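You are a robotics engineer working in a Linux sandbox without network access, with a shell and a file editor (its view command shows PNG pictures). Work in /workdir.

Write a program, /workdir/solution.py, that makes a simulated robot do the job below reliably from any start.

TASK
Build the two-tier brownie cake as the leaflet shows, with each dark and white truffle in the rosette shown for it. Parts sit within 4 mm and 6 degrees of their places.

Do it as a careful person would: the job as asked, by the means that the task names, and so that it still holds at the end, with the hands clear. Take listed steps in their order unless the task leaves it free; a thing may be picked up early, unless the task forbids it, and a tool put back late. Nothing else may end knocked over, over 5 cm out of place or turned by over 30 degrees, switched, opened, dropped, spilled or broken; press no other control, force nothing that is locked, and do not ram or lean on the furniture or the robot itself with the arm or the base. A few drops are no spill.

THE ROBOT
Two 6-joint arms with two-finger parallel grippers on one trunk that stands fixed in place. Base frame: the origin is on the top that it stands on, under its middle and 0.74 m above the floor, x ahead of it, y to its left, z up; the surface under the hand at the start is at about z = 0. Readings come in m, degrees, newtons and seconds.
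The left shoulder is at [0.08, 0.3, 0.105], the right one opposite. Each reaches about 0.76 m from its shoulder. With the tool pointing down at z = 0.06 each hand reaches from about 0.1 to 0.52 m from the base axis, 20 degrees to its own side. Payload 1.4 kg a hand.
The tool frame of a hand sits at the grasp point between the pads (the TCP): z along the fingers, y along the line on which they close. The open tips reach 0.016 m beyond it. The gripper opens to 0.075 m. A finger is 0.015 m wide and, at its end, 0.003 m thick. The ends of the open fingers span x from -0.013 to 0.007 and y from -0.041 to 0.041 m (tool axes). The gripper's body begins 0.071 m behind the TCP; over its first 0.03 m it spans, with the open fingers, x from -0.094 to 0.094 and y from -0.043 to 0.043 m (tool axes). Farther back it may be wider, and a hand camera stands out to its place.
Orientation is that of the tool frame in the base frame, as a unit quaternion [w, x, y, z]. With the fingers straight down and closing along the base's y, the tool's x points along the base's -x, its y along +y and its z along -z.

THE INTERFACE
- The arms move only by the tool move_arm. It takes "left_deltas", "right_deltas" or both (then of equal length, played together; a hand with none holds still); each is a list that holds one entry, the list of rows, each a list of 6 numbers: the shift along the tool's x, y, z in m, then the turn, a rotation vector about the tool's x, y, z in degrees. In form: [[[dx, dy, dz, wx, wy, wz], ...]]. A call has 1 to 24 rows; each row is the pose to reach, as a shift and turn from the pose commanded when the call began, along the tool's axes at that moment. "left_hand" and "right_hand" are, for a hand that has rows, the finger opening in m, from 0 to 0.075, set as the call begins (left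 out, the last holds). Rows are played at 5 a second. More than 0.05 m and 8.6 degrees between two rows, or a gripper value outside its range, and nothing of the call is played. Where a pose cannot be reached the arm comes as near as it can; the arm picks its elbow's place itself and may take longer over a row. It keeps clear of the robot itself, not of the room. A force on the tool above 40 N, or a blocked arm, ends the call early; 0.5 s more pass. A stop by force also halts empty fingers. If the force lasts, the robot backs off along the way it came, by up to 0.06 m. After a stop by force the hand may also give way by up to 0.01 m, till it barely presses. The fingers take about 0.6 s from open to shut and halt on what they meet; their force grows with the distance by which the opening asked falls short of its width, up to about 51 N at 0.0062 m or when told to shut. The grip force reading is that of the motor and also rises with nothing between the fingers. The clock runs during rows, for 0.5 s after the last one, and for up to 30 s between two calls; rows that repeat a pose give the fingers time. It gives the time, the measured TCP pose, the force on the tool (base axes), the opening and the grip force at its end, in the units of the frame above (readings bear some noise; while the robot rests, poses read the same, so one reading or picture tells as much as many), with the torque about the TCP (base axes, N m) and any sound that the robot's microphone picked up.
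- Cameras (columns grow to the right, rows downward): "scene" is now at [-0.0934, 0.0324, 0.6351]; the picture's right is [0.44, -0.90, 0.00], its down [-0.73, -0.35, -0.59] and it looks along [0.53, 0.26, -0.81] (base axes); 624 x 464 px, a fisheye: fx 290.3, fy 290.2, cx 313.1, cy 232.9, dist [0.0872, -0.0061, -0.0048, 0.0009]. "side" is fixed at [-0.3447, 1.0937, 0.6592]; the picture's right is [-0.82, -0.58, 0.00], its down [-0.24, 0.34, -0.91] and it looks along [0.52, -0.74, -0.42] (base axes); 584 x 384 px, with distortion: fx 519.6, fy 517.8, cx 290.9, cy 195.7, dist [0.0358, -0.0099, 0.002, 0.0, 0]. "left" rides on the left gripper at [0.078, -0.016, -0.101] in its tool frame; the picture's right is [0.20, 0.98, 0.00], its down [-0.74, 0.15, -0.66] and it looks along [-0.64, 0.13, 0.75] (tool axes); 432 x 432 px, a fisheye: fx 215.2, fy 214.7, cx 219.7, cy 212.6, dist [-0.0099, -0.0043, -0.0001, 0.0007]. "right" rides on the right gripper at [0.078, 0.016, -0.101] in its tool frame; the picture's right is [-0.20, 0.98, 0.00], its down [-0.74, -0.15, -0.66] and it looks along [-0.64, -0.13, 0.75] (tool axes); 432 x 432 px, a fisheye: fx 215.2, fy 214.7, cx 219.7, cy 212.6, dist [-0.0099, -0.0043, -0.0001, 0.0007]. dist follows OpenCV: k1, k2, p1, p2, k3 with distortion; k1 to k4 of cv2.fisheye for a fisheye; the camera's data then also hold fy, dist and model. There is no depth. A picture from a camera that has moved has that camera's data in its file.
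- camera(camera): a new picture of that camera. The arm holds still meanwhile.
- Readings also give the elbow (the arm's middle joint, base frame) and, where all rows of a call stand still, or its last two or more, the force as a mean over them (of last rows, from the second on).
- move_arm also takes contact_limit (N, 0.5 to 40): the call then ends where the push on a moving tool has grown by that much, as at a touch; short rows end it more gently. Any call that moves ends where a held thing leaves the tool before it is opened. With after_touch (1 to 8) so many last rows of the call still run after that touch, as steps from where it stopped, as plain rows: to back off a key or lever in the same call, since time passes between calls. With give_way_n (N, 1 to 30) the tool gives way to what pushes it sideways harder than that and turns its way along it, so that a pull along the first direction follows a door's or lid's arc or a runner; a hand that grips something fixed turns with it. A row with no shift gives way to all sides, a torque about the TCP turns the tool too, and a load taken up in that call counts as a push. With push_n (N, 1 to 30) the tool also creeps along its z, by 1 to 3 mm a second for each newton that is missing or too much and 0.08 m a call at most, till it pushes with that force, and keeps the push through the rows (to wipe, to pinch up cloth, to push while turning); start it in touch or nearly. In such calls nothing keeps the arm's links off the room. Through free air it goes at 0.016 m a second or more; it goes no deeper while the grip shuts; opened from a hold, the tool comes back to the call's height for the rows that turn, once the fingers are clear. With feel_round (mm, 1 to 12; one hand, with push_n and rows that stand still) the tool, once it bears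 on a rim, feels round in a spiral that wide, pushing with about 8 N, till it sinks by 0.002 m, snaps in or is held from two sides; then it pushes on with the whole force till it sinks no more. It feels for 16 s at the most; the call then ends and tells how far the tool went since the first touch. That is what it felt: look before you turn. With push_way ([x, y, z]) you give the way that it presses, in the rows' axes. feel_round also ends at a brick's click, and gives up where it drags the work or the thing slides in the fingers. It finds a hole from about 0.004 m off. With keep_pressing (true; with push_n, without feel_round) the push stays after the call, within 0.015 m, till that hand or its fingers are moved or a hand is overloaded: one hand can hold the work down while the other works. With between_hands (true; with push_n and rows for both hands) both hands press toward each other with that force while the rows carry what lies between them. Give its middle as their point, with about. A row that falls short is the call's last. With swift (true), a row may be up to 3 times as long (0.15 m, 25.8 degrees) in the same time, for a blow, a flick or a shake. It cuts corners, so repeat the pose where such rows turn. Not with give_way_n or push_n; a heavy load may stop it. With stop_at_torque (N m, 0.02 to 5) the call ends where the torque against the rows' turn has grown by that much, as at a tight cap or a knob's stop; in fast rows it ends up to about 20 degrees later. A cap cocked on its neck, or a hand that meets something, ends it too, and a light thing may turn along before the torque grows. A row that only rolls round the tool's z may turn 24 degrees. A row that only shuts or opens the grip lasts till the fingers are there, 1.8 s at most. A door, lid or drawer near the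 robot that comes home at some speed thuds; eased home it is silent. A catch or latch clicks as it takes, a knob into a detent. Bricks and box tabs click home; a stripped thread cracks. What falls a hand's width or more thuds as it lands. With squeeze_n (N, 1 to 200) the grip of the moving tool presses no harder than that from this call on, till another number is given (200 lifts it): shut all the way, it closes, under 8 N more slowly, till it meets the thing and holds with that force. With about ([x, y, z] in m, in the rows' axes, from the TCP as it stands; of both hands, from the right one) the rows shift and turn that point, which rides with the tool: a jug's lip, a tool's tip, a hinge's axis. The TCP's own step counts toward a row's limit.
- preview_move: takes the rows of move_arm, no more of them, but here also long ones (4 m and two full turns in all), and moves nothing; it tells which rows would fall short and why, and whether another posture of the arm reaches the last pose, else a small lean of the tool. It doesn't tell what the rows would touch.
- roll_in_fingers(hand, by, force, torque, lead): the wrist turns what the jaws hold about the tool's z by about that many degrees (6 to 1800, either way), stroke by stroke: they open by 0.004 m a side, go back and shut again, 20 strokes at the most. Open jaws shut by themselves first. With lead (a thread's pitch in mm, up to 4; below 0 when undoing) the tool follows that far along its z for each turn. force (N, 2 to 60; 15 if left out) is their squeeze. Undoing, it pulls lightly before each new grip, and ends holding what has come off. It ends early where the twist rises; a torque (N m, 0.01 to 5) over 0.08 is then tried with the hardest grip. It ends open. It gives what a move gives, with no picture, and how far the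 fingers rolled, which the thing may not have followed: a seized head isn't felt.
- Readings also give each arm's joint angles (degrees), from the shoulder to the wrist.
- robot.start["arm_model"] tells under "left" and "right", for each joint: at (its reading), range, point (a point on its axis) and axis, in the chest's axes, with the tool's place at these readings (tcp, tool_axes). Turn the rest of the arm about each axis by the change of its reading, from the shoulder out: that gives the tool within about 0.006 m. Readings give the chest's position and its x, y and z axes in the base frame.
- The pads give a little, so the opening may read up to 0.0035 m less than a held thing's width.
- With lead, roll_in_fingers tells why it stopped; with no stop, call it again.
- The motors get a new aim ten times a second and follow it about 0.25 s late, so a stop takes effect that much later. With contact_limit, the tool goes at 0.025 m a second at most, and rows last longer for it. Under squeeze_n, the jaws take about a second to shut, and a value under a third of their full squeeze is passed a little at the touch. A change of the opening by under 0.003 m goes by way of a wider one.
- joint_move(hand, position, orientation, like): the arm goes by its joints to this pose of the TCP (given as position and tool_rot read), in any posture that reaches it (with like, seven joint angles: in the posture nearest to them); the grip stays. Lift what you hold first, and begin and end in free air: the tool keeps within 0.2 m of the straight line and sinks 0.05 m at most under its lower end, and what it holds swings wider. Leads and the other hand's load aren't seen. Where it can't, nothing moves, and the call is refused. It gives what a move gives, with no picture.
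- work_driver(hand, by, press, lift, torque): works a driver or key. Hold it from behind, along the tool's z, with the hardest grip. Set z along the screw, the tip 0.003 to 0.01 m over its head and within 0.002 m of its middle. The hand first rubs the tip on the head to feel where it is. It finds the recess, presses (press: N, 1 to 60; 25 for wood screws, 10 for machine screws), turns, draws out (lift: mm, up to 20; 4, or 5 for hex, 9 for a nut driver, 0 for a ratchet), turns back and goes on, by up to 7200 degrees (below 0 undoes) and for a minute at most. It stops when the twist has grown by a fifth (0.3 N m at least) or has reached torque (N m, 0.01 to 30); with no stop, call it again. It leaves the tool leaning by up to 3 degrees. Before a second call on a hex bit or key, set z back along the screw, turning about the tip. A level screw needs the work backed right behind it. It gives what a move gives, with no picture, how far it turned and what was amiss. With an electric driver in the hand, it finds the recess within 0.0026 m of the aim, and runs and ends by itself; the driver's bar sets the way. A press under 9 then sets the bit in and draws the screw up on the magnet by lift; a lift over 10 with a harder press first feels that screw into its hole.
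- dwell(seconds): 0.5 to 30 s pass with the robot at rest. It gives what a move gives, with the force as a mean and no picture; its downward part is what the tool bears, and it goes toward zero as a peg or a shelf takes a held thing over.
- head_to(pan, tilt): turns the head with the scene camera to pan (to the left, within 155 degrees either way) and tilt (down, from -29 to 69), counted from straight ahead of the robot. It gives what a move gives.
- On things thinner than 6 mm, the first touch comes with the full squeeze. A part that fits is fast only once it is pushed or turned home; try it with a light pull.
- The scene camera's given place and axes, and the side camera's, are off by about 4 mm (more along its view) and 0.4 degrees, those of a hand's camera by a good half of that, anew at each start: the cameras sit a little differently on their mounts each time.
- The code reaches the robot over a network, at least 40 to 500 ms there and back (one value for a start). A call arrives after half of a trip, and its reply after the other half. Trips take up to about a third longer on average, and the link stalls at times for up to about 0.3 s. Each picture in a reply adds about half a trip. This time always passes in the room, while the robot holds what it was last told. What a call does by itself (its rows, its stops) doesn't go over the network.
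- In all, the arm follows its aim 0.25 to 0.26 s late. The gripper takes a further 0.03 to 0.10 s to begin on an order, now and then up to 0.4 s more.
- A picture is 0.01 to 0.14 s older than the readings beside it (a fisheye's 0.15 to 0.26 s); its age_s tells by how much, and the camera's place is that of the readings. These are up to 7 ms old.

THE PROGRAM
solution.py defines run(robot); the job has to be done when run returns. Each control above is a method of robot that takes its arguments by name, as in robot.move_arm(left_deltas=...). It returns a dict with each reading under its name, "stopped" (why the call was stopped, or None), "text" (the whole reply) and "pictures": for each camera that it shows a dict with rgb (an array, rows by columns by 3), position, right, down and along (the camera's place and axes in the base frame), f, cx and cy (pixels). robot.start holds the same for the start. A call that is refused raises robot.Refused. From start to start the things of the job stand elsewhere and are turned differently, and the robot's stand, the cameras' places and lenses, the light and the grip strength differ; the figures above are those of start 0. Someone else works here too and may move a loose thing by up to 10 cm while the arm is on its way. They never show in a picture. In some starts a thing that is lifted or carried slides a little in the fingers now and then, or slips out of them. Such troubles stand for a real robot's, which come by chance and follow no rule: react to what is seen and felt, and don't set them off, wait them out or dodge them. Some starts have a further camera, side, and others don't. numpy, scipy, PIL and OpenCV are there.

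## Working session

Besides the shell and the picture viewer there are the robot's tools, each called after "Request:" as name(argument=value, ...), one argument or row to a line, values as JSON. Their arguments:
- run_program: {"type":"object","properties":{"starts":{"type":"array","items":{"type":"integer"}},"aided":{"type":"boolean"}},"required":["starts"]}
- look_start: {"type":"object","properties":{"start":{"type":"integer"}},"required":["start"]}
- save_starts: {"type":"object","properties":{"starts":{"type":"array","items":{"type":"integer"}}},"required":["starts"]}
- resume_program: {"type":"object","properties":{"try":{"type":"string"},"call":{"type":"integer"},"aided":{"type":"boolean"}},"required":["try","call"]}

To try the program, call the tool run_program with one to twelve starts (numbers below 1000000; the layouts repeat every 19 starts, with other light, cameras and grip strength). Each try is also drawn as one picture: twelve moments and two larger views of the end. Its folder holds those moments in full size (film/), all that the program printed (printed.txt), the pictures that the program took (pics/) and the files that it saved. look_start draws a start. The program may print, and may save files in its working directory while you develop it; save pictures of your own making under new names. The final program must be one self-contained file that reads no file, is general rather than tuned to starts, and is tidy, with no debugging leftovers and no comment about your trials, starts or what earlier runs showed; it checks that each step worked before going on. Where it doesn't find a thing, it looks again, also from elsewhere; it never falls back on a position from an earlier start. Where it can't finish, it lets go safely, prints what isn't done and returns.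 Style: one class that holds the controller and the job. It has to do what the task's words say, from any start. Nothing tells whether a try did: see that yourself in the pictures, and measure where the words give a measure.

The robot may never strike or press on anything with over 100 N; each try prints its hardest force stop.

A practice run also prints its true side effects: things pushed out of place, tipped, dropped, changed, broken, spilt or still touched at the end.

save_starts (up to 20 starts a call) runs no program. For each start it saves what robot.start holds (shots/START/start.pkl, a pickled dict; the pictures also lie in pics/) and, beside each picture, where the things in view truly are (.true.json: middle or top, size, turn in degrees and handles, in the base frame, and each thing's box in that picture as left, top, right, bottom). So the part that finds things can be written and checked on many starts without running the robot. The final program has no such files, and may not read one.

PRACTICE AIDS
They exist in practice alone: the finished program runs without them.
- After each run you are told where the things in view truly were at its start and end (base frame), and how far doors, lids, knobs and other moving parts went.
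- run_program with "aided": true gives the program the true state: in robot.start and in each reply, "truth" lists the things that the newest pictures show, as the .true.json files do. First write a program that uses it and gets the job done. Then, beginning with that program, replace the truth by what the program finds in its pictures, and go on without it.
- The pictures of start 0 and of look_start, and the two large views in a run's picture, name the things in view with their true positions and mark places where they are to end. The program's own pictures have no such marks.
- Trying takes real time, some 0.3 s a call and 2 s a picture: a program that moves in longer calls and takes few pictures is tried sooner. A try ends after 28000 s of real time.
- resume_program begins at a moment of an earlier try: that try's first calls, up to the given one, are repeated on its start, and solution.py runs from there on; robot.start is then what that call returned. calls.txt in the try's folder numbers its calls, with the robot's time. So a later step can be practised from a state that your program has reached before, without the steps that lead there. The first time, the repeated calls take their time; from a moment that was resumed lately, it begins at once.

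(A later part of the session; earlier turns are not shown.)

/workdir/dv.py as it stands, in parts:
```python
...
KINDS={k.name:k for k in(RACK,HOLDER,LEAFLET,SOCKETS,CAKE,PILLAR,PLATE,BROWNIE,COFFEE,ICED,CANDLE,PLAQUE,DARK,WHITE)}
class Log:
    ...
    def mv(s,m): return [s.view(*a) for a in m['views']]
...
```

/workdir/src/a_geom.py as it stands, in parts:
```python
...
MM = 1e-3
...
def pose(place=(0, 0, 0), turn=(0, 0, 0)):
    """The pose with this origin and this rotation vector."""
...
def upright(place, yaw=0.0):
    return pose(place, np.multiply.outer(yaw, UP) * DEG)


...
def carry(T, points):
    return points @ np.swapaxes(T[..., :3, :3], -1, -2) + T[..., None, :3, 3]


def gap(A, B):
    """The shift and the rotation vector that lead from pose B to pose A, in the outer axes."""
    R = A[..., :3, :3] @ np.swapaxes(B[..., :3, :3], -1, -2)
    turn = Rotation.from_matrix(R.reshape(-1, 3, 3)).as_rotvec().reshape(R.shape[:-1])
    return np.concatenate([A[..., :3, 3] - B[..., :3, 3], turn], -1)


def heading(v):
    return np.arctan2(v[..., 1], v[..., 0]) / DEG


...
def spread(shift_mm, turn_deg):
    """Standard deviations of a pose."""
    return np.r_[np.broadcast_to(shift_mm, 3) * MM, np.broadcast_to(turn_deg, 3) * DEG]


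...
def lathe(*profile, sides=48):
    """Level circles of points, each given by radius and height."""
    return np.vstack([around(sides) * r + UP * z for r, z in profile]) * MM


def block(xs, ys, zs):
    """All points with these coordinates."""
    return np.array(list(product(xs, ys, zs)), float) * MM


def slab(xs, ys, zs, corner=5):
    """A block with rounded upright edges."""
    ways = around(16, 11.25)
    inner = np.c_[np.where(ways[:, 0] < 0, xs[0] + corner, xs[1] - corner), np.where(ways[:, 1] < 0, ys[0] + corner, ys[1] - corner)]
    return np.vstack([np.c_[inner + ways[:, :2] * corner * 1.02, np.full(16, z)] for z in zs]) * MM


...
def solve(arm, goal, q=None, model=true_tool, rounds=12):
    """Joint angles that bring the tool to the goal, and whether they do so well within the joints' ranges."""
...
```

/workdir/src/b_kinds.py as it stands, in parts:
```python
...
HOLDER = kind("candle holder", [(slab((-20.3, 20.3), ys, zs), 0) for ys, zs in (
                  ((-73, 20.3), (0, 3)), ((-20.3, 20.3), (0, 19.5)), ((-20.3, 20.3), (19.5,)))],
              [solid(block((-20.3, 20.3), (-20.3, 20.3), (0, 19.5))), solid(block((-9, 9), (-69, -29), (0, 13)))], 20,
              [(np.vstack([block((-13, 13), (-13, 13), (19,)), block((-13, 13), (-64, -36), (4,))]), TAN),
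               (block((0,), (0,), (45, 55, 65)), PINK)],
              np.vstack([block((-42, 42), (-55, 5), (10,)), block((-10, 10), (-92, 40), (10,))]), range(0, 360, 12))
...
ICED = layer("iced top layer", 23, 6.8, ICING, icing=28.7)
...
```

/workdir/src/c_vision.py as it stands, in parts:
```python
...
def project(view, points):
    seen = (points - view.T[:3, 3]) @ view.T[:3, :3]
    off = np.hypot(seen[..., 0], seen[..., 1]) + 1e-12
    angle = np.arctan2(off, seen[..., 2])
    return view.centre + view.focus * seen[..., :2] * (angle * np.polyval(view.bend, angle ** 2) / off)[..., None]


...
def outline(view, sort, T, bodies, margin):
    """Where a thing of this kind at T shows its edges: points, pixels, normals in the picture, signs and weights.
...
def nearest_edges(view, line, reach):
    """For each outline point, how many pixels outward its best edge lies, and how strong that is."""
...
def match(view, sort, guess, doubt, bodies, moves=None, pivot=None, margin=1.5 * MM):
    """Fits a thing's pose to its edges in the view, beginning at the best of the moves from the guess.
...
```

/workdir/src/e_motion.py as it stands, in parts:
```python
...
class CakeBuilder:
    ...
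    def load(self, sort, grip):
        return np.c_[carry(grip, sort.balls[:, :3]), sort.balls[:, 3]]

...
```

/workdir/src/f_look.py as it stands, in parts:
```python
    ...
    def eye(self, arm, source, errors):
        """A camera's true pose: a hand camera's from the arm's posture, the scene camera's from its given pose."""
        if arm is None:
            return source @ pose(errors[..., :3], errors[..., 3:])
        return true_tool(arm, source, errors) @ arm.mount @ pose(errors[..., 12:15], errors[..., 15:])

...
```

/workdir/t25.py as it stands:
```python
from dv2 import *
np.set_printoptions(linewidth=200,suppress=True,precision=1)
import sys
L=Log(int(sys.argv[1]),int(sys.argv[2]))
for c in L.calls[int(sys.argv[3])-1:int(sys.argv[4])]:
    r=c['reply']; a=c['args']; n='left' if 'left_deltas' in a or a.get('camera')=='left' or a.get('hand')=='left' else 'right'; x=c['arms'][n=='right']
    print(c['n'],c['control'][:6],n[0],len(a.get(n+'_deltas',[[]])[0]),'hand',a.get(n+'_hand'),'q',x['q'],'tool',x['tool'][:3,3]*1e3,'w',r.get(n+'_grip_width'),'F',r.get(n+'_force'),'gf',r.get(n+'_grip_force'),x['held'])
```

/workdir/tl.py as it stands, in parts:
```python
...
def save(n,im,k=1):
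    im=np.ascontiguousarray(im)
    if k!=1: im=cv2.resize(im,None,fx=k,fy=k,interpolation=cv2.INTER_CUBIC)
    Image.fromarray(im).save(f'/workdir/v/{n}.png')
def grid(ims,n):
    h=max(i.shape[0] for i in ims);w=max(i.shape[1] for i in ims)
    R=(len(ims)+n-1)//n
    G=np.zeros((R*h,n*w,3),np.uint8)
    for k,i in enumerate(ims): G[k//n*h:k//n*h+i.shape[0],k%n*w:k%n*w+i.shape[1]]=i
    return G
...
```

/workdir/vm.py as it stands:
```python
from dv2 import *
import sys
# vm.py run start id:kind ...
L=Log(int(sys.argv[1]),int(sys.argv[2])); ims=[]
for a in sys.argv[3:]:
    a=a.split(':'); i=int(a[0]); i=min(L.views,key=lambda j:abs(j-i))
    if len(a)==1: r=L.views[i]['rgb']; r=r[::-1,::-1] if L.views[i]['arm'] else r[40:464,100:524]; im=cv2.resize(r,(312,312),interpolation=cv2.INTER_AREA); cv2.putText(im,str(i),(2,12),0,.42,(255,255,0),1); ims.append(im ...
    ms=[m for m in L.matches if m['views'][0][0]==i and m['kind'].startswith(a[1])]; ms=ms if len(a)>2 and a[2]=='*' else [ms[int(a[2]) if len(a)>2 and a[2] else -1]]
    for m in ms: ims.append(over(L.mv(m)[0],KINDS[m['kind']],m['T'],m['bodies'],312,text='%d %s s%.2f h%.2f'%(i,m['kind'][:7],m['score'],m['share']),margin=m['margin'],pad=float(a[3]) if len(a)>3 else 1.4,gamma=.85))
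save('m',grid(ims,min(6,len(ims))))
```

```bash
cd /workdir; ./sd 17 40 3 306 332; echo; ./sd 17 40 3 490 531; echo; ./sd 17 54 2 224 240; echo; ./sd 17 43 2 455 475
```

```text
[308] see cake [0.1 0.5 0.3 -0 -0.1 -0] s0.85 h0.26 chi 4
[308] CHECK dark truffle [0.1 -0.3 -0.2 0.3 -0.5 0.1] s0.91 h0.51 TRUE [-5 -3 -0] tilt 0 yaw -94.0
[308] === RELAY plaque right pitch 12.0 cost 2.8 [295 -0]
[312] see plaque [-0.3 -0.4 -1 -0 -0 -0.2] s0.92 h0.74 chi 15
[314] see plaque [-0.3 0.3 -0.8 -0.1 -0 -0.2] s0.93 h0.68 chi 6
[316] at grasp [0.4 0.9 1 0 0.1 -0.1]
[317] TROUBLE the fingers did not close on the plaque
[324] === RELAY plaque left pitch 16.0 cost 3.8 [295 45]
[328] see plaque [-2.4 -0.7 -0.5 0.2 0.1 -0.1] s0.93 h0.86 chi 24
[330] see plaque [-0.7 -0.8 -0.5 0.2 0.1 -0] s0.98 h0.85 chi 8

[490] lu [1.2 0.2 0 -0.5 -0.1 -0.8] h 5.5 [0 1.6 0 -0.3 0 0]
[491] lu [0.8 -0.2 0 -0.7 -0 -0.4] h 8.2 [-0 2.3 0 -0.2 0 0.4]
[492] lu [0.2 -0.1 0 -0.5 0.1 -0.7] h 7.7 [-0 2.2 0 0 0 0.1]
[493] sunk [2.7 0.1 0.9]
[494] down [2.9 -0.6 0.2]
[494] seat [2.9 -0.6 0.2]
[499] see tier plate [-0.9 -0.5 2.2 -0 0.3 2] s0.93 h0.53 chi -1
[499] CHECK iced top layer [2.4 -0.3 -0.3 0.1 -0.1 0] s0.66 h1.00 TRUE [-5 -0 -1] tilt 0 yaw 11.0
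[499] === candle left pitch 32.0 cost 2.4
[502] see candle [-0.5 -0.2 -0.1 0 -0 0.6] s0.91 h0.92 chi 3
[504] see candle [-1.2 0.5 -0.3 0 -0 0.4] s0.94 h0.93 chi 3
[508] at grasp [0.4 0.1 -1.4 0.2 0 -0.1]
[514] load [2.2 -0.3 0.4 0 -1.3 -0.1] s1.00 h0.50 w9.3 TRUE [-7 -1 -1] tilt 0 yaw -40.0
[514] load [0.7 -0.5 0.7 -0.1 -0.4 -0.1] s1.00 h0.51 w9.3 TRUE [-6 -0 -1] tilt 0 yaw -40.0
[514] see iced top layer [3.2 -0.5 0.4 0.1 -0.3 0] s0.91 h0.73 chi -1
[516] load [1.7 -0.4 0.5 0 -0.9 -0.1] s1.00 h0.50 w9.3 TRUE [-7 -0 -1] tilt 2 yaw -40.0
[516] load [0.2 -0.5 1.5 -0.1 -0.1 -0.1] s0.87 h0.51 w9.3 TRUE [-6 0 -2] tilt 2 yaw -40.0
[516] see iced top layer [2.6 -0.9 0.9 -0.2 0.1 0.1] s0.81 h0.70 chi -1
[516] lu [-0 1.7 0 -0.2 -0.1 0.2] h 12.9 [-0 3.6 0 0 0.7 0.9]
[517] lu [0.6 0.2 0 -0.3 -0 -1] h 6.1 [0 1.7 0 -0.1 0 0]
[518] lu [0.6 0.2 0 -0.2 -0 -1.1] h 5.9 [-0 1.7 0 -0.1 0 0]
[519] lu [0.6 0.1 0 -0.3 0 -1.4] h 9.0 [0 2.5 0 -0.1 0 0]
[520] lu [0 -0 0 -0.4 0.4 -1.4] h 7.1 [0 1.9 0 0 0 0]
[521] sunk [1.5 0.4 6.9]
[522] down [-0.7 0.9 0.9]
[523] down [0.5 0.8 -0.6]
[523] seat [0.5 0.8 -0.6]
[528] see iced top layer [4.2 -0.6 0.1 0.2 -0.5 -0] s0.93 h0.65 chi -1
[528] CHECK candle [-0.5 0.4 -0.6 0.1 -0.6 -0] s0.98 h0.71 TRUE [-9 -0 -0] tilt 0 yaw -40.0
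[531] cpu 44

[224] see cake [0.1 0.4 -0.1 -0 0 0.3] s0.67 h0.29 chi 3
[224] CHECK white truffle [0 0 0 0 0 0] s0.00 h0.00 TRUE [-1 -5 0] tilt 0 yaw -158.0
[227] see cake [-0 -0.2 0.4 -0 0.1 -0.1] s0.72 h0.39 chi 2
[227] CHECK white truffle [0.6 1.2 0.6 -0.2 0.2 -0.1] s0.96 h0.51 TRUE [-1 -4 -0] tilt 0 yaw -158.0
[227] === dark truffle left pitch -8.0 cost 4.4
[229] TROUBLE no clear way for the left arm
[232] === dark truffle left pitch -8.0 cost 5.4
[237] see dark truffle [-0 0 -0.1 -0 0 -0.1] s1.00 h1.00 chi 0
[239] see dark truffle [-0.2 0.5 -0.1 0 0 0] s1.00 h1.00 chi 1

[455] seat [1.1 1 -2.5]
[460] see tier plate [-0.4 -1.8 1.2 -0.4 0.3 -0.2] s0.84 h0.57 chi -1
[460] CHECK coffee sponge layer [1.1 1.4 -0.9 0.6 -0.6 1] s0.81 h0.66 TRUE [-1 5 -1] tilt 0 yaw 118.0
[460] === iced top layer right pitch 48.0 cost 7.9
[464] see iced top layer None s0.48 h1.00 chi -1
[464] TROUBLE the iced top layer is not where it was
[469] === RELAY iced top layer right pitch 16.0 cost 3.5 [295 -0]
[473] see iced top layer [0.2 -0.9 0.4 -0 -0 -0] s0.82 h1.00 chi 4
[475] see iced top layer [0.2 -0.8 1 -0 -0 0.1] s0.75 h1.00 chi 5
```

View /workdir/runs/017_start40/film.png

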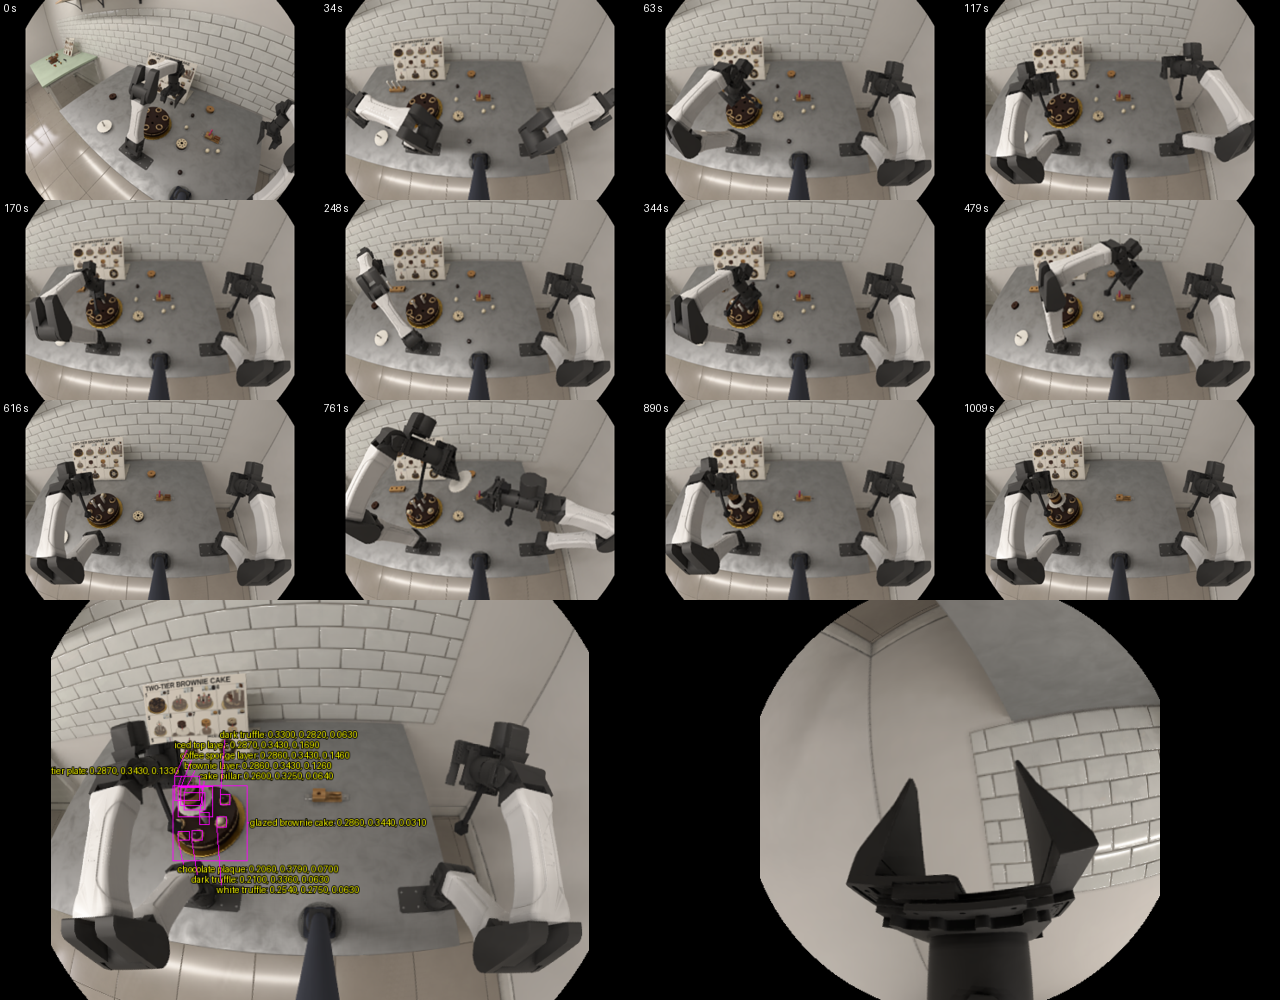

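```bash
cd /workdir; python t25.py 17 40 314 320; python t25.py 17 54 227 236; python vm.py 17 53 476:iced 478:iced 486:iced:0 488:iced:0 488:iced:1 499:iced; cp v/m.png v/m1.png;  python vm.py 17 43 464:iced 473:iced 475:iced; cp v/m.png v/m2.png; python vm.py 17 40 314:candle:-1 328:candle:-1 512; python - <<'E'
import cv2,numpy as np
a,b,c=[cv2.imread('/workdir/v/%s.png'%n) for n in('m1','m2','m')]
cv2.imwrite('/workdir/v/m.png',np.vstack([a,np.hstack([b,c])]))
E
```

```text
314 camera r 0 hand None q [ 38.3  32.2  76.   65.   78.4 -51.9] tool [389.  -45.9  68.8] w None F None gf None None
315 move_a r 7 hand None q [ 38.4  32.8  80.8  59.5  78.2 -51.5] tool [388.7 -44.9  45. ] w 0.0271 F [0.7, -0.5, 2.9] gf 0.1 None
316 move_a r 6 hand None q [ 38.4  33.5  81.5  58.4  78.2 -51.5] tool [388.8 -44.6  37.3] w 0.0271 F [-0.2, -0.4, 2.1] gf 0.0 None
317 move_a r 7 hand 0.0 q [ 38.4  33.5  81.9  57.9  78.3 -51.5] tool [389.3 -44.8  35.6] w 0.0187 F [-2.3, -2.9, 0.3] gf 7.4 None
318 move_a l 2 hand 0.038 q [-12.  -41.4 128.4  45.3  90.3   0.1] tool [292.1 349.2 188.1] w 0.0385 F [0.5, -0.3, 1.0] gf 0.0 None
319 move_a r 2 hand 0.0 q [ 38.4  33.5  81.9  57.9  78.3 -51.6] tool [389.4 -44.8  35.6] w 0.0187 F [-1.0, -2.0, -0.3] gf 7.7 None
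320 move_a r 3 hand 0.0327 q [ 38.4  33.5  81.9  57.9  78.3 -51.6] tool [389.4 -44.8  35.6] w 0.0323 F [-1.7, -1.0, -0.3] gf 0.1 None
227 camera r 0 hand None q [ 48.4  37.   52.9  64.7  73.1 -25.6] tool [365.7  94.7 145. ] w None F None gf None None
228 move_a r 24 hand None q [ 13.9  -8.7  95.9  53.8  82.6 -11.1] tool [ 385.5 -201.3  228.4] w 0.0749 F [2.9, 0.8, 3.3] gf 0.1 None
229 move_a r 23 hand None q [-12.2 -42.9 127.8  45.3  90.   -0. ] tool [ 284.9 -345.4  194.7] w 0.0749 F [1.9, 1.2, 1.8] gf 0.1 None
230 move_a l 2 hand 0.038 q [-12.2 -43.2 128.4  44.9  90.4   0.5] tool [287.3 350.7 183.9] w 0.0373 F [-0.6, 2.1, 0.9] gf 0.2 None
231 move_a r 2 hand 0.075 q [-12.2 -42.9 127.8  45.3  90.   -0. ] tool [ 284.8 -345.5  194.5] w 0.0749 F [-0.3, 0.7, -0.3] gf 0.0 None
232 camera r 0 hand None q [-12.2 -42.9 127.8  45.3  90.   -0. ] tool [ 284.8 -345.5  194.5] w None F None gf None None
233 move_a l 24 hand None q [ 36.8  -5.9 104.5  55.5  84.8  50.3] tool [292.   77.2 159.9] w 0.0373 F [-1.5, 2.4, -4.0] gf 0.1 None
234 move_a l 24 hand None q [81.9 28.7 81.4 66.3 79.5 97.7] tool [  59.  -111.4   72.2] w 0.0373 F [0.1, 6.6, -1.6] gf 0.1 None
235 move_a l 2 hand None q [81.9 28.7 81.4 66.3 79.5 97.7] tool [  58.9 -111.5   72.2] w 0.0373 F [-1.2, 5.9, -1.3] gf 0.1 None
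236 move_a l 2 hand 0.046 q [81.9 28.7 81.4 66.3 79.5 97.7] tool [  58.6 -111.8   72.4] w 0.0456 F [-0.7, 4.6, -0.2] gf 0.0 None
```

View /workdir/v/m.png

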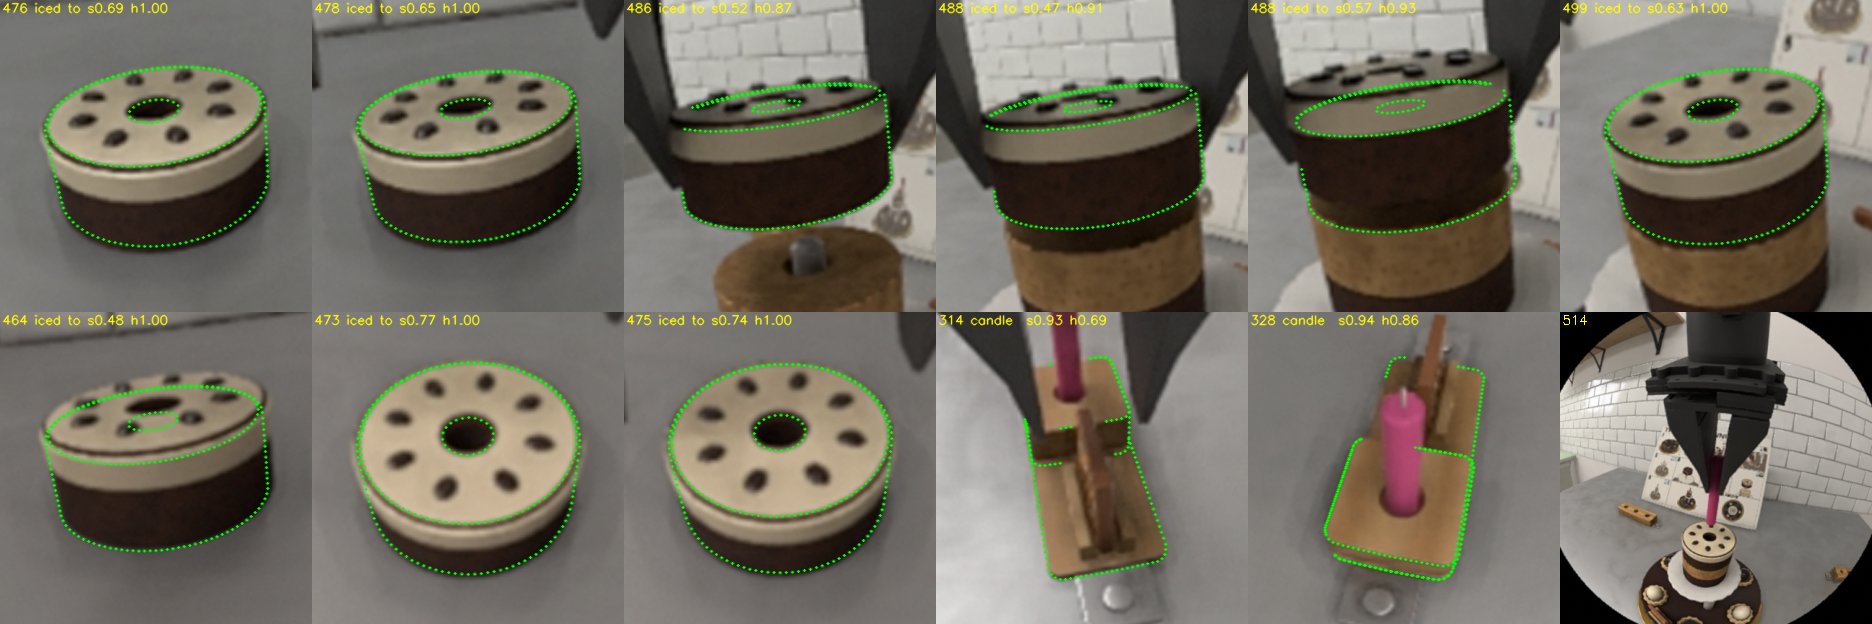

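```bash
cd /workdir; cat > t28.py <<'E'
from dv2 import *
np.set_printoptions(linewidth=220,suppress=True,precision=1)
ims=[]
def pic(L,i,name,idx,extra,pad=1.2,size=470):
    m=[m for m in L.matches if m['views'][0][0]==i and m['kind'].startswith(name)][idx]; v=L.mv(m)[0]; T=m['T']; sort=KINDS[m['kind']]
    P=carry(T,np.vstack([o[0] for o in sort.outlines])); u=project(v,P); c=(u.min(0)+u.max(0))/2; r=np.ptp(u,axis=0).max()/2*pad; k=-size/2/r
    im=cv2.warpAffine(v.rgb,np.array([[k,0,size/2-k*c[0]],[0,k,size/2-k*c[1]]]),(size,size),flags=cv2.INTER_CUBIC)
    for pts,col in extra:
        for p in project(v,carry(T,pts)): cv2.circle(im,tuple(((p-c)*k*16+size*8).astype(int).tolist()),14,col,-1,cv2.LINE_AA,4)
    ims.append(im)
L=Log(17,53)
ex=[(lathe((29.7,0),sides=40),(0,255,0)),(lathe((30.5,16),sides=40),(255,0,0)),(lathe((30.5,23),sides=40),(0,120,255)),(lathe((29,25),(6.5,25),sides=40),(255,255,0))]
pic(L,476,'iced',-1,ex); pic(L,478,'iced',-1,ex); pic(L,486,'iced',0,ex); L2=Log(17,43); pic(L2,475,'iced',-1,ex)
w=[(np.vstack([block((-9,9),np.linspace(-69,-29,9),(z,))]),c) for z,c in((13,(0,255,0)),(3,(255,0,0)))]
pic(L,502,'candle h',-1,w); pic(L,504,'candle h',-1,w); L=Log(17,40); pic(L,502,'candle h',-1,w); pic(L,312,'candle h',-1,w)
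save('m',grid(ims,4))
E
python t28.py
```

```text
(no output)
```

View /workdir/v/m.png

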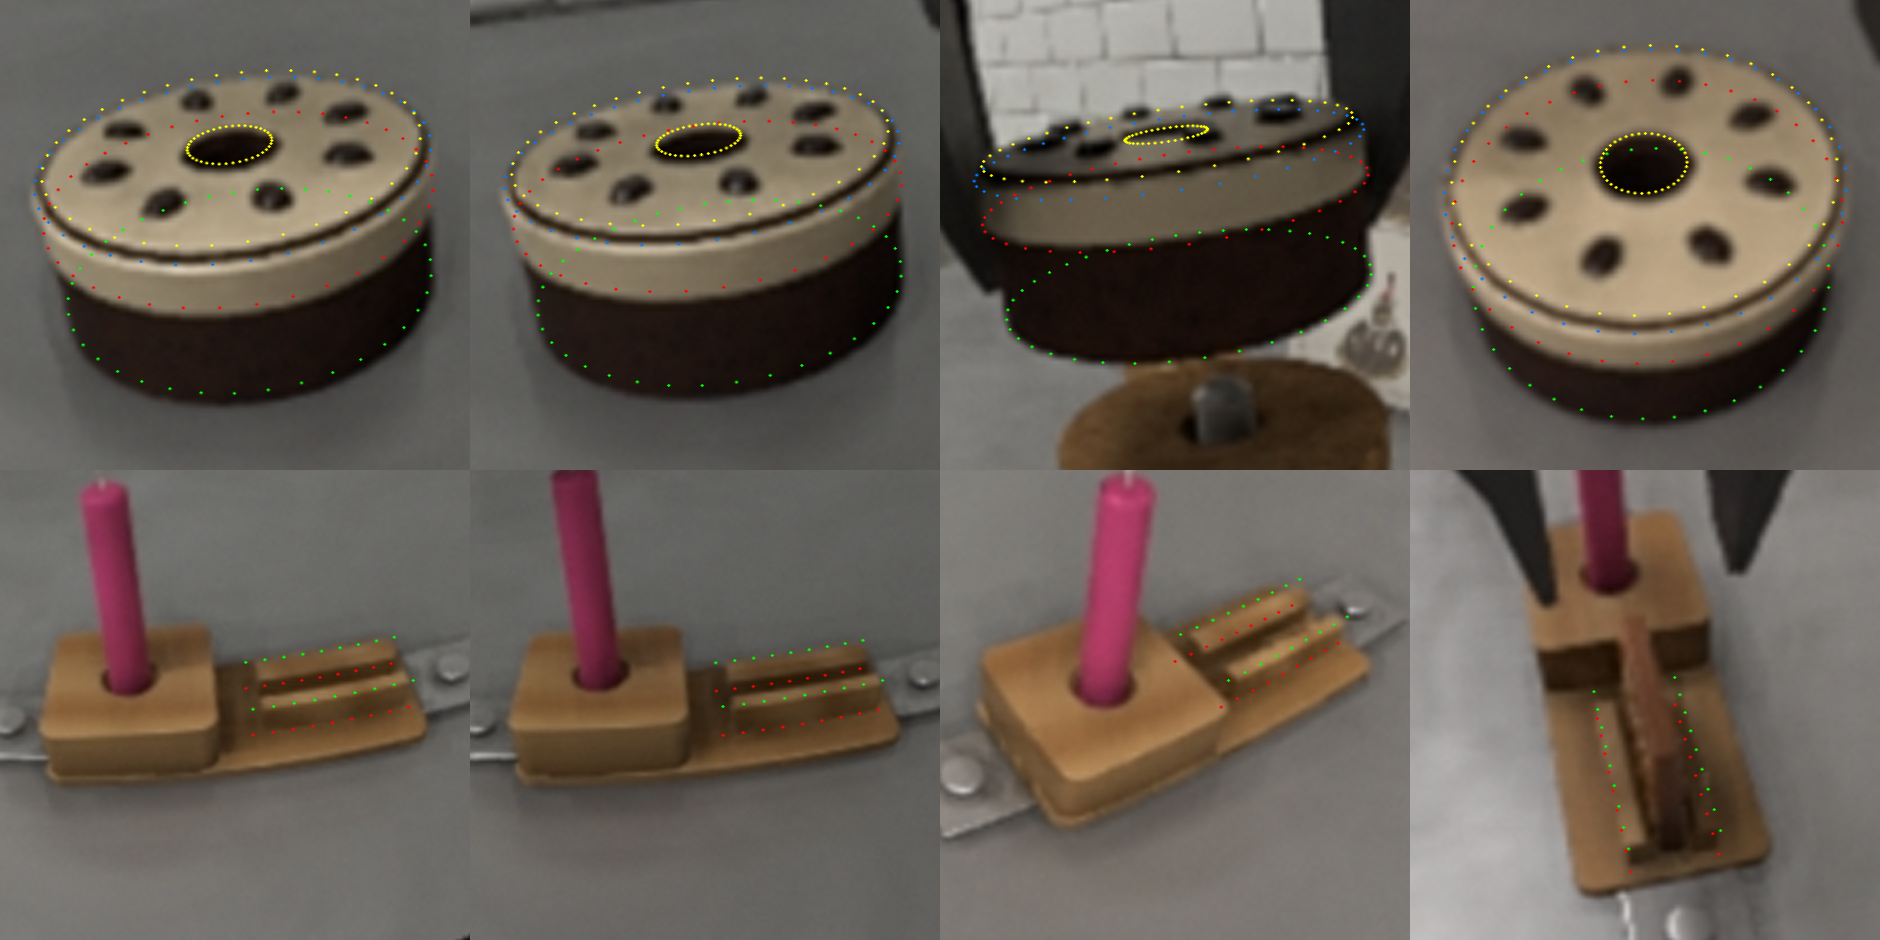

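```bash
cd /workdir; cat > t29.py <<'E'
from dv2 import *
np.set_printoptions(linewidth=220,suppress=True,precision=1)
for st in (40,43,49,53,54,55,57,60):
    L=Log(17,st); o=[]
    for i in sorted(L.views):
        ms=[m for m in L.matches if m['views'][0][0]==i and m['kind'] in('candle holder','pillar rack')]
        nx=L.calls[i:i+6]
        if not ms or not L.views[i]['arm'] or not any(c['args'].get(L.views[i]['arm']+'_hand')==0 for c in nx) or L.calls[i-1]['arms'][L.views[i]['arm']=='right']['held']: continue
        m=ms[-1]; v=L.mv(m)[0]; f=match(v,KINDS[m['kind']],m['T'],spread([10,10,10],[.3,.3,2]),m['bodies'])
        C=np.linalg.inv(f.info+np.diag(1/spread([10,10,10],[.3,.3,2])**2))
        o.append('%d%s%s %.1f±%.1f'%(i,L.views[i]['arm'][0],m['kind'][0],f.T[2,3]*1e3,C[2,2]**.5*1e3))
    print(st,' | '.join(o))
E
python t29.py
```

```text
40 55lp -0.0±1.1 | 87lp -0.3±0.7 | 121lp 0.4±0.4 | 312rc -3.5±0.5 | 314rc -1.9±0.5 | 330lc -0.7±1.0 | 353lc -3.2±0.9 | 477lc -0.7±1.3 | 504lc -2.1±1.2
43 52lp 0.4±1.2 | 54lp 0.2±1.1 | 82lp 0.2±0.8 | 113lp 0.0±0.4 | 210lc 1.8±1.5 | 268lc -1.9±0.9 | 299rc -2.4±0.5 | 321lc -4.5±1.7 | 522lc -3.2±1.2
49 53lp -0.2±0.7 | 55lp 0.6±0.6 | 83lp 0.8±0.8 | 111lp 0.0±0.7 | 113lp 0.2±0.7 | 304rc -2.6±0.5 | 306rc -1.7±0.5 | 451lc -3.1±1.3 | 453lc -6.2±1.1
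53 55lp 0.7±0.6 | 84lp -0.0±0.9 | 86lp 0.7±0.9 | 114lp 0.6±0.7 | 196rc -1.3±1.1 | 330rc -4.6±0.6 | 332rc -3.5±0.6 | 414lp 2.8±0.8 | 502rc -2.2±0.6 | 504rc -2.0±0.5
54 53lp 0.5±0.6 | 84lp -0.0±0.6 | 86lp 0.4±0.5 | 113lp -0.2±0.4 | 115lp -0.3±0.4 | 310rc -3.5±0.6 | 312rc -3.0±0.5 | 426rc 0.4±1.1 | 453rc -1.6±1.0
55 51lp 0.0±1.2 | 53lp 0.4±1.1 | 80lp -0.1±0.9 | 82lp 0.6±0.8 | 111lp -1.1±0.4 | 113lp -0.4±0.4 | 272lc 0.4±0.6 | 297rc -1.5±1.0 | 299rc -1.9±0.9 | 378lp -0.1±0.4 | 436lc -1.5±1.2 | 461rc -1.5±0.6 | 463rc -2.0±0.5
57 55lp 0.4±0.6 | 84lp 0.0±0.9 | 86lp -0.8±0.9 | 110lp -0.2±0.7 | 112lp 0.5±0.7 | 245rc 0.7±0.8 | 297rc -4.0±0.5 | 299rc -2.9±0.5 | 472rc -1.9±0.6 | 474rc -2.2±0.5
60 47lp -1.1±0.7 | 49lp 0.1±0.6 | 75lp -0.3±0.5 | 77lp 0.8±0.5 | 102lp -0.4±0.5 | 104lp 0.2±0.4 | 251rc -1.2±1.6 | 304rc -4.3±0.6 | 306rc -3.5±0.5
```

```bash
cd /workdir; cat > t30.py <<'E'
from dv2 import *
from scipy.optimize import least_squares
np.set_printoptions(linewidth=220,suppress=True,precision=2)
def holder(p):
    w,a,b,e,h,hb,c=p
    return [(slab((-w,w),ys,zs,c),0) for ys,zs in(((-e,a),(0,hb)),((-b,a),(0,h)),((-b,a),(h,)))]
def iced(p):
    r,R,z1,z2,ri,zi,rh=p
    return [(lathe((r,0),(R,z1),(R,z2)),0),(lathe((R,z1),(R,z2)),0),(lathe((ri,zi)),-1),(lathe((rh,zi)),1)]
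sort,f,p={'h':(HOLDER,holder,[20.3,20.3,20.3,73,19.5,3,5]),'i':(ICED,iced,[29.7,30.6,15,22.5,28.7,23.5,6.8])}[sys.argv[1]]; p=np.array(p,float)
V=[]
for st in (40,43,49,53,54,55,57,60):
    L=Log(17,st); n=0; seen=set()
    for i in sorted(L.views):
        ms=[m for m in L.matches if m['views'][0][0]==i and m['kind']==sort.name]
        arm=L.views[i]['arm']
        if ms and arm and ms[0]['score']>.55 and ms[0]['share']>.6 and np.linalg.norm(ms[0]['T'][:3,3]-ms[0]['views'][0][1][:3,3])<.26 and ms[0]['T'][2,3]<.01 and (sort is ICED or arm not in seen):
            seen.add(arm); m=ms[0]; V.append((L.mv(m)[0],upright(m['T'][:3,3]*[1,1,0],heading(m['T'][:3,0])),m['bodies']))
print(len(V))
D=spread([8,8,1.5],[.3,.3,3])
for it in range(5):
    sort.outlines=f(p); A=[];B=[];S=[];Z=[]
    for v,T0,bod in V:
        fit=match(v,sort,T0,D,bod); T=fit.T; S.append(fit.score); Z.append(match(v,sort,T,spread(10,[.3,.3,3]),bod).T[2,3]*1e3)
        line=outline(v,sort,T,bod,1.5*MM); found,st=nearest_edges(v,line,2); w=((st-.08)/.3).clip(0,1)/(1+(found/.7)**2)**2
        J=[]
        for k in range(len(p)):
            q=p.copy(); q[k]+=.2; sort.outlines=f(q); l2=outline(v,sort,T,bod,1.5*MM); sort.outlines=f(p)
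            j=(cdist(line.pixels,l2.pixels)+9*(line.signs[:,None]!=l2.signs)+9*(1-line.across@l2.across.T)).argmin(1); d=((l2.pixels[j]-line.pixels)*(line.across+l2.across[j])/2).sum(1)/.2; J.append(d*(np.abs(d)<4))
        nud=pose(T[:3,3])@pose(*np.split(1e-5*np.eye(6),2,axis=1))@pose(-T[:3,3]); E=((project(v,carry(nud,line.points))-line.pixels)*line.across).sum(-1).T/1e-5
        J=np.array(J).T*np.sqrt(w)[:,None]/1.2; E=E*np.sqrt(w)[:,None]/1.2; r=found*np.sqrt(w)/1.2
        N=E.T@E+np.diag(1/D**2); g=E.T@r-gap(T,T0)/D**2
        A.append(J.T@J-J.T@E@np.linalg.solve(N,E.T@J)); B.append(J.T@r-J.T@E@np.linalg.solve(N,g))
    print(p,'score %.3f z %.1f±%.1f'%(np.mean(S),np.mean(Z),np.std(Z))); p=p+np.linalg.solve(sum(A)+np.eye(len(p))*3,sum(B))
E
python t30.py h & python t30.py i > v/o.txt; wait; cat v/o.txt
```

```text
12
[20.3 20.3 20.3 73.  19.5  3.   5. ] score 0.899 z -3.3±2.2
[20.18 20.01 20.53 72.57 19.13  2.86  4.86] score 0.864 z -2.0±2.0
[20.08 19.73 20.61 72.09 19.03  2.8   4.85] score 0.893 z -1.5±2.0
[20.09 19.63 20.69 72.24 18.67  2.33  4.79] score 0.936 z -0.8±1.6
[20.09 19.41 20.79 72.31 18.44  2.    4.75] score 0.930 z -0.2±1.4
31
[29.7 30.6 15.  22.5 28.7 23.5  6.8] score 0.755 z 0.8±1.1
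[30.19 30.5  14.92 22.76 28.78 23.95  7.17] score 0.816 z 0.1±1.1
[30.16 30.21 15.2  23.29 28.67 24.5   7.32] score 0.875 z 0.1±1.0
[30.02 29.96 15.63 23.88 28.55 25.08  7.38] score 0.901 z -0.1±1.0
[29.85 29.76 15.89 24.25 28.46 25.43  7.4 ] score 0.907 z -0.2±1.0
```

```bash
cd /workdir; sed -i 's/\[20.3,20.3,20.3,73,19.5,3,5\]/[20.1,19.8,20.2,72.3,18.4,2,4.75]/; s/\[29.7,30.6,15,22.5,28.7,23.5,6.8\]/[29.7,29.7,16,24.5,28.4,25.6,7.4]/' t30.py; python t30.py h & python t30.py i > v/o.txt; wait; cat v/o.txt; python - <<'E'
import json,glob
for f in sorted(glob.glob('/workdir/shots/0/pics/*.true.json'))[:2]:
    for t in json.load(open(f)) if isinstance(json.load(open(f)),list) else json.load(open(f))['things']:
        if any(k in t['name'] for k in('iced','candle','plaque','pillar','coffee','plate')): print({k:t[k] for k in t if k not in('box',)})
E
```

```text
12
[20.1  19.8  20.2  72.3  18.4   2.    4.75] score 0.898 z -0.6±1.6
[20.12 19.87 20.29 72.21 18.16  1.78  4.73] score 0.925 z -0.2±1.2
[20.13 19.82 20.38 72.19 18.12  1.57  4.66] score 0.909 z -0.6±2.0
[20.14 19.83 20.39 72.09 18.05  1.42  4.61] score 0.907 z -0.7±2.0
[20.15 19.73 20.49 72.1  17.99  1.32  4.56] score 0.909 z -0.4±2.0
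31
[29.7 29.7 16.  24.5 28.4 25.6  7.4] score 0.909 z -0.1±1.0
[29.7  29.63 16.03 24.59 28.41 25.68  7.42] score 0.910 z -0.3±1.0
[29.67 29.55 15.99 24.65 28.4  25.7   7.43] score 0.911 z -0.3±1.0
[29.67 29.48 15.91 24.71 28.4  25.71  7.43] score 0.913 z -0.3±1.0
[29.67 29.39 15.81 24.77 28.4  25.72  7.43] score 0.916 z -0.3±1.0
{'name': 'cake pillar', 'centre': [0.46, 0.46, 0.052], 'size': [0.015, 0.015, 0.095], 'yaw': -90.0, 'tilt': 0, 'foot_top_z': [0.004, 0.099]}
{'name': 'cake pillar', 'centre': [0.46, 0.415, 0.052], 'size': [0.015, 0.015, 0.095], 'yaw': -90.0, 'tilt': 0, 'foot_top_z': [0.004, 0.099]}
{'name': 'cake pillar', 'centre': [0.46, 0.37, 0.052], 'size': [0.015, 0.015, 0.095], 'yaw': -90.0, 'tilt': 0, 'foot_top_z': [0.004, 0.099]}
{'name': 'tier plate', 'centre': [0.352, 0.395, 0.031], 'size': [0.1, 0.1, 0.062], 'yaw': -60.0, 'tilt': 0, 'foot_top_z': [0.0, 0.062]}
{'name': 'coffee sponge layer', 'centre': [0.491, -0.322, 0.01], 'size': [0.059, 0.059, 0.02], 'yaw': -63.0, 'tilt': 0, 'foot_top_z': [0.0, 0.02]}
{'name': 'iced top layer', 'centre': [0.316, -0.224, 0.013], 'size': [0.059, 0.059, 0.026], 'yaw': -119.0, 'tilt': 0, 'foot_top_z': [0.0, 0.026]}
{'name': 'pink candle', 'centre': [0.385, -0.195, 0.039], 'size': [0.01, 0.01, 0.07], 'yaw': -90.0, 'tilt': 0, 'foot_top_z': [0.004, 0.074]}
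{'name': 'chocolate plaque', 'centre': [0.385, -0.244, 0.022], 'size': [0.034, 0.005, 0.036], 'yaw': -90.0, 'tilt': 0, 'foot_top_z': [0.004, 0.04]}
{'name': 'cake pillar', 'centre': [0.46, 0.46, 0.052], 'size': [0.015, 0.015, 0.095], 'yaw': -90.0, 'tilt': 0, 'foot_top_z': [0.004, 0.099]}
{'name': 'cake pillar', 'centre': [0.46, 0.415, 0.052], 'size': [0.015, 0.015, 0.095], 'yaw': -90.0, 'tilt': 0, 'foot_top_z': [0.004, 0.099]}
{'name': 'cake pillar', 'centre': [0.46, 0.37, 0.052], 'size': [0.015, 0.015, 0.095], 'yaw': -90.0, 'tilt': 0, 'foot_top_z': [0.004, 0.099]}
{'name': 'tier plate', 'centre': [0.352, 0.395, 0.031], 'size': [0.1, 0.1, 0.062], 'yaw': -60.0, 'tilt': 0, 'foot_top_z': [0.0, 0.062]}
{'name': 'coffee sponge layer', 'centre': [0.491, -0.322, 0.01], 'size': [0.059, 0.059, 0.02], 'yaw': -63.0, 'tilt': 0, 'foot_top_z': [0.0, 0.02]}
{'name': 'iced top layer', 'centre': [0.316, -0.224, 0.013], 'size': [0.059, 0.059, 0.026], 'yaw': -119.0, 'tilt': 0, 'foot_top_z': [0.0, 0.026]}
{'name': 'pink candle', 'centre': [0.385, -0.195, 0.039], 'size': [0.01, 0.01, 0.07], 'yaw': -90.0, 'tilt': 0, 'foot_top_z': [0.004, 0.074]}
{'name': 'chocolate plaque', 'centre': [0.385, -0.244, 0.022], 'size': [0.034, 0.005, 0.036], 'yaw': -90.0, 'tilt': 0, 'foot_top_z': [0.004, 0.04]}
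```

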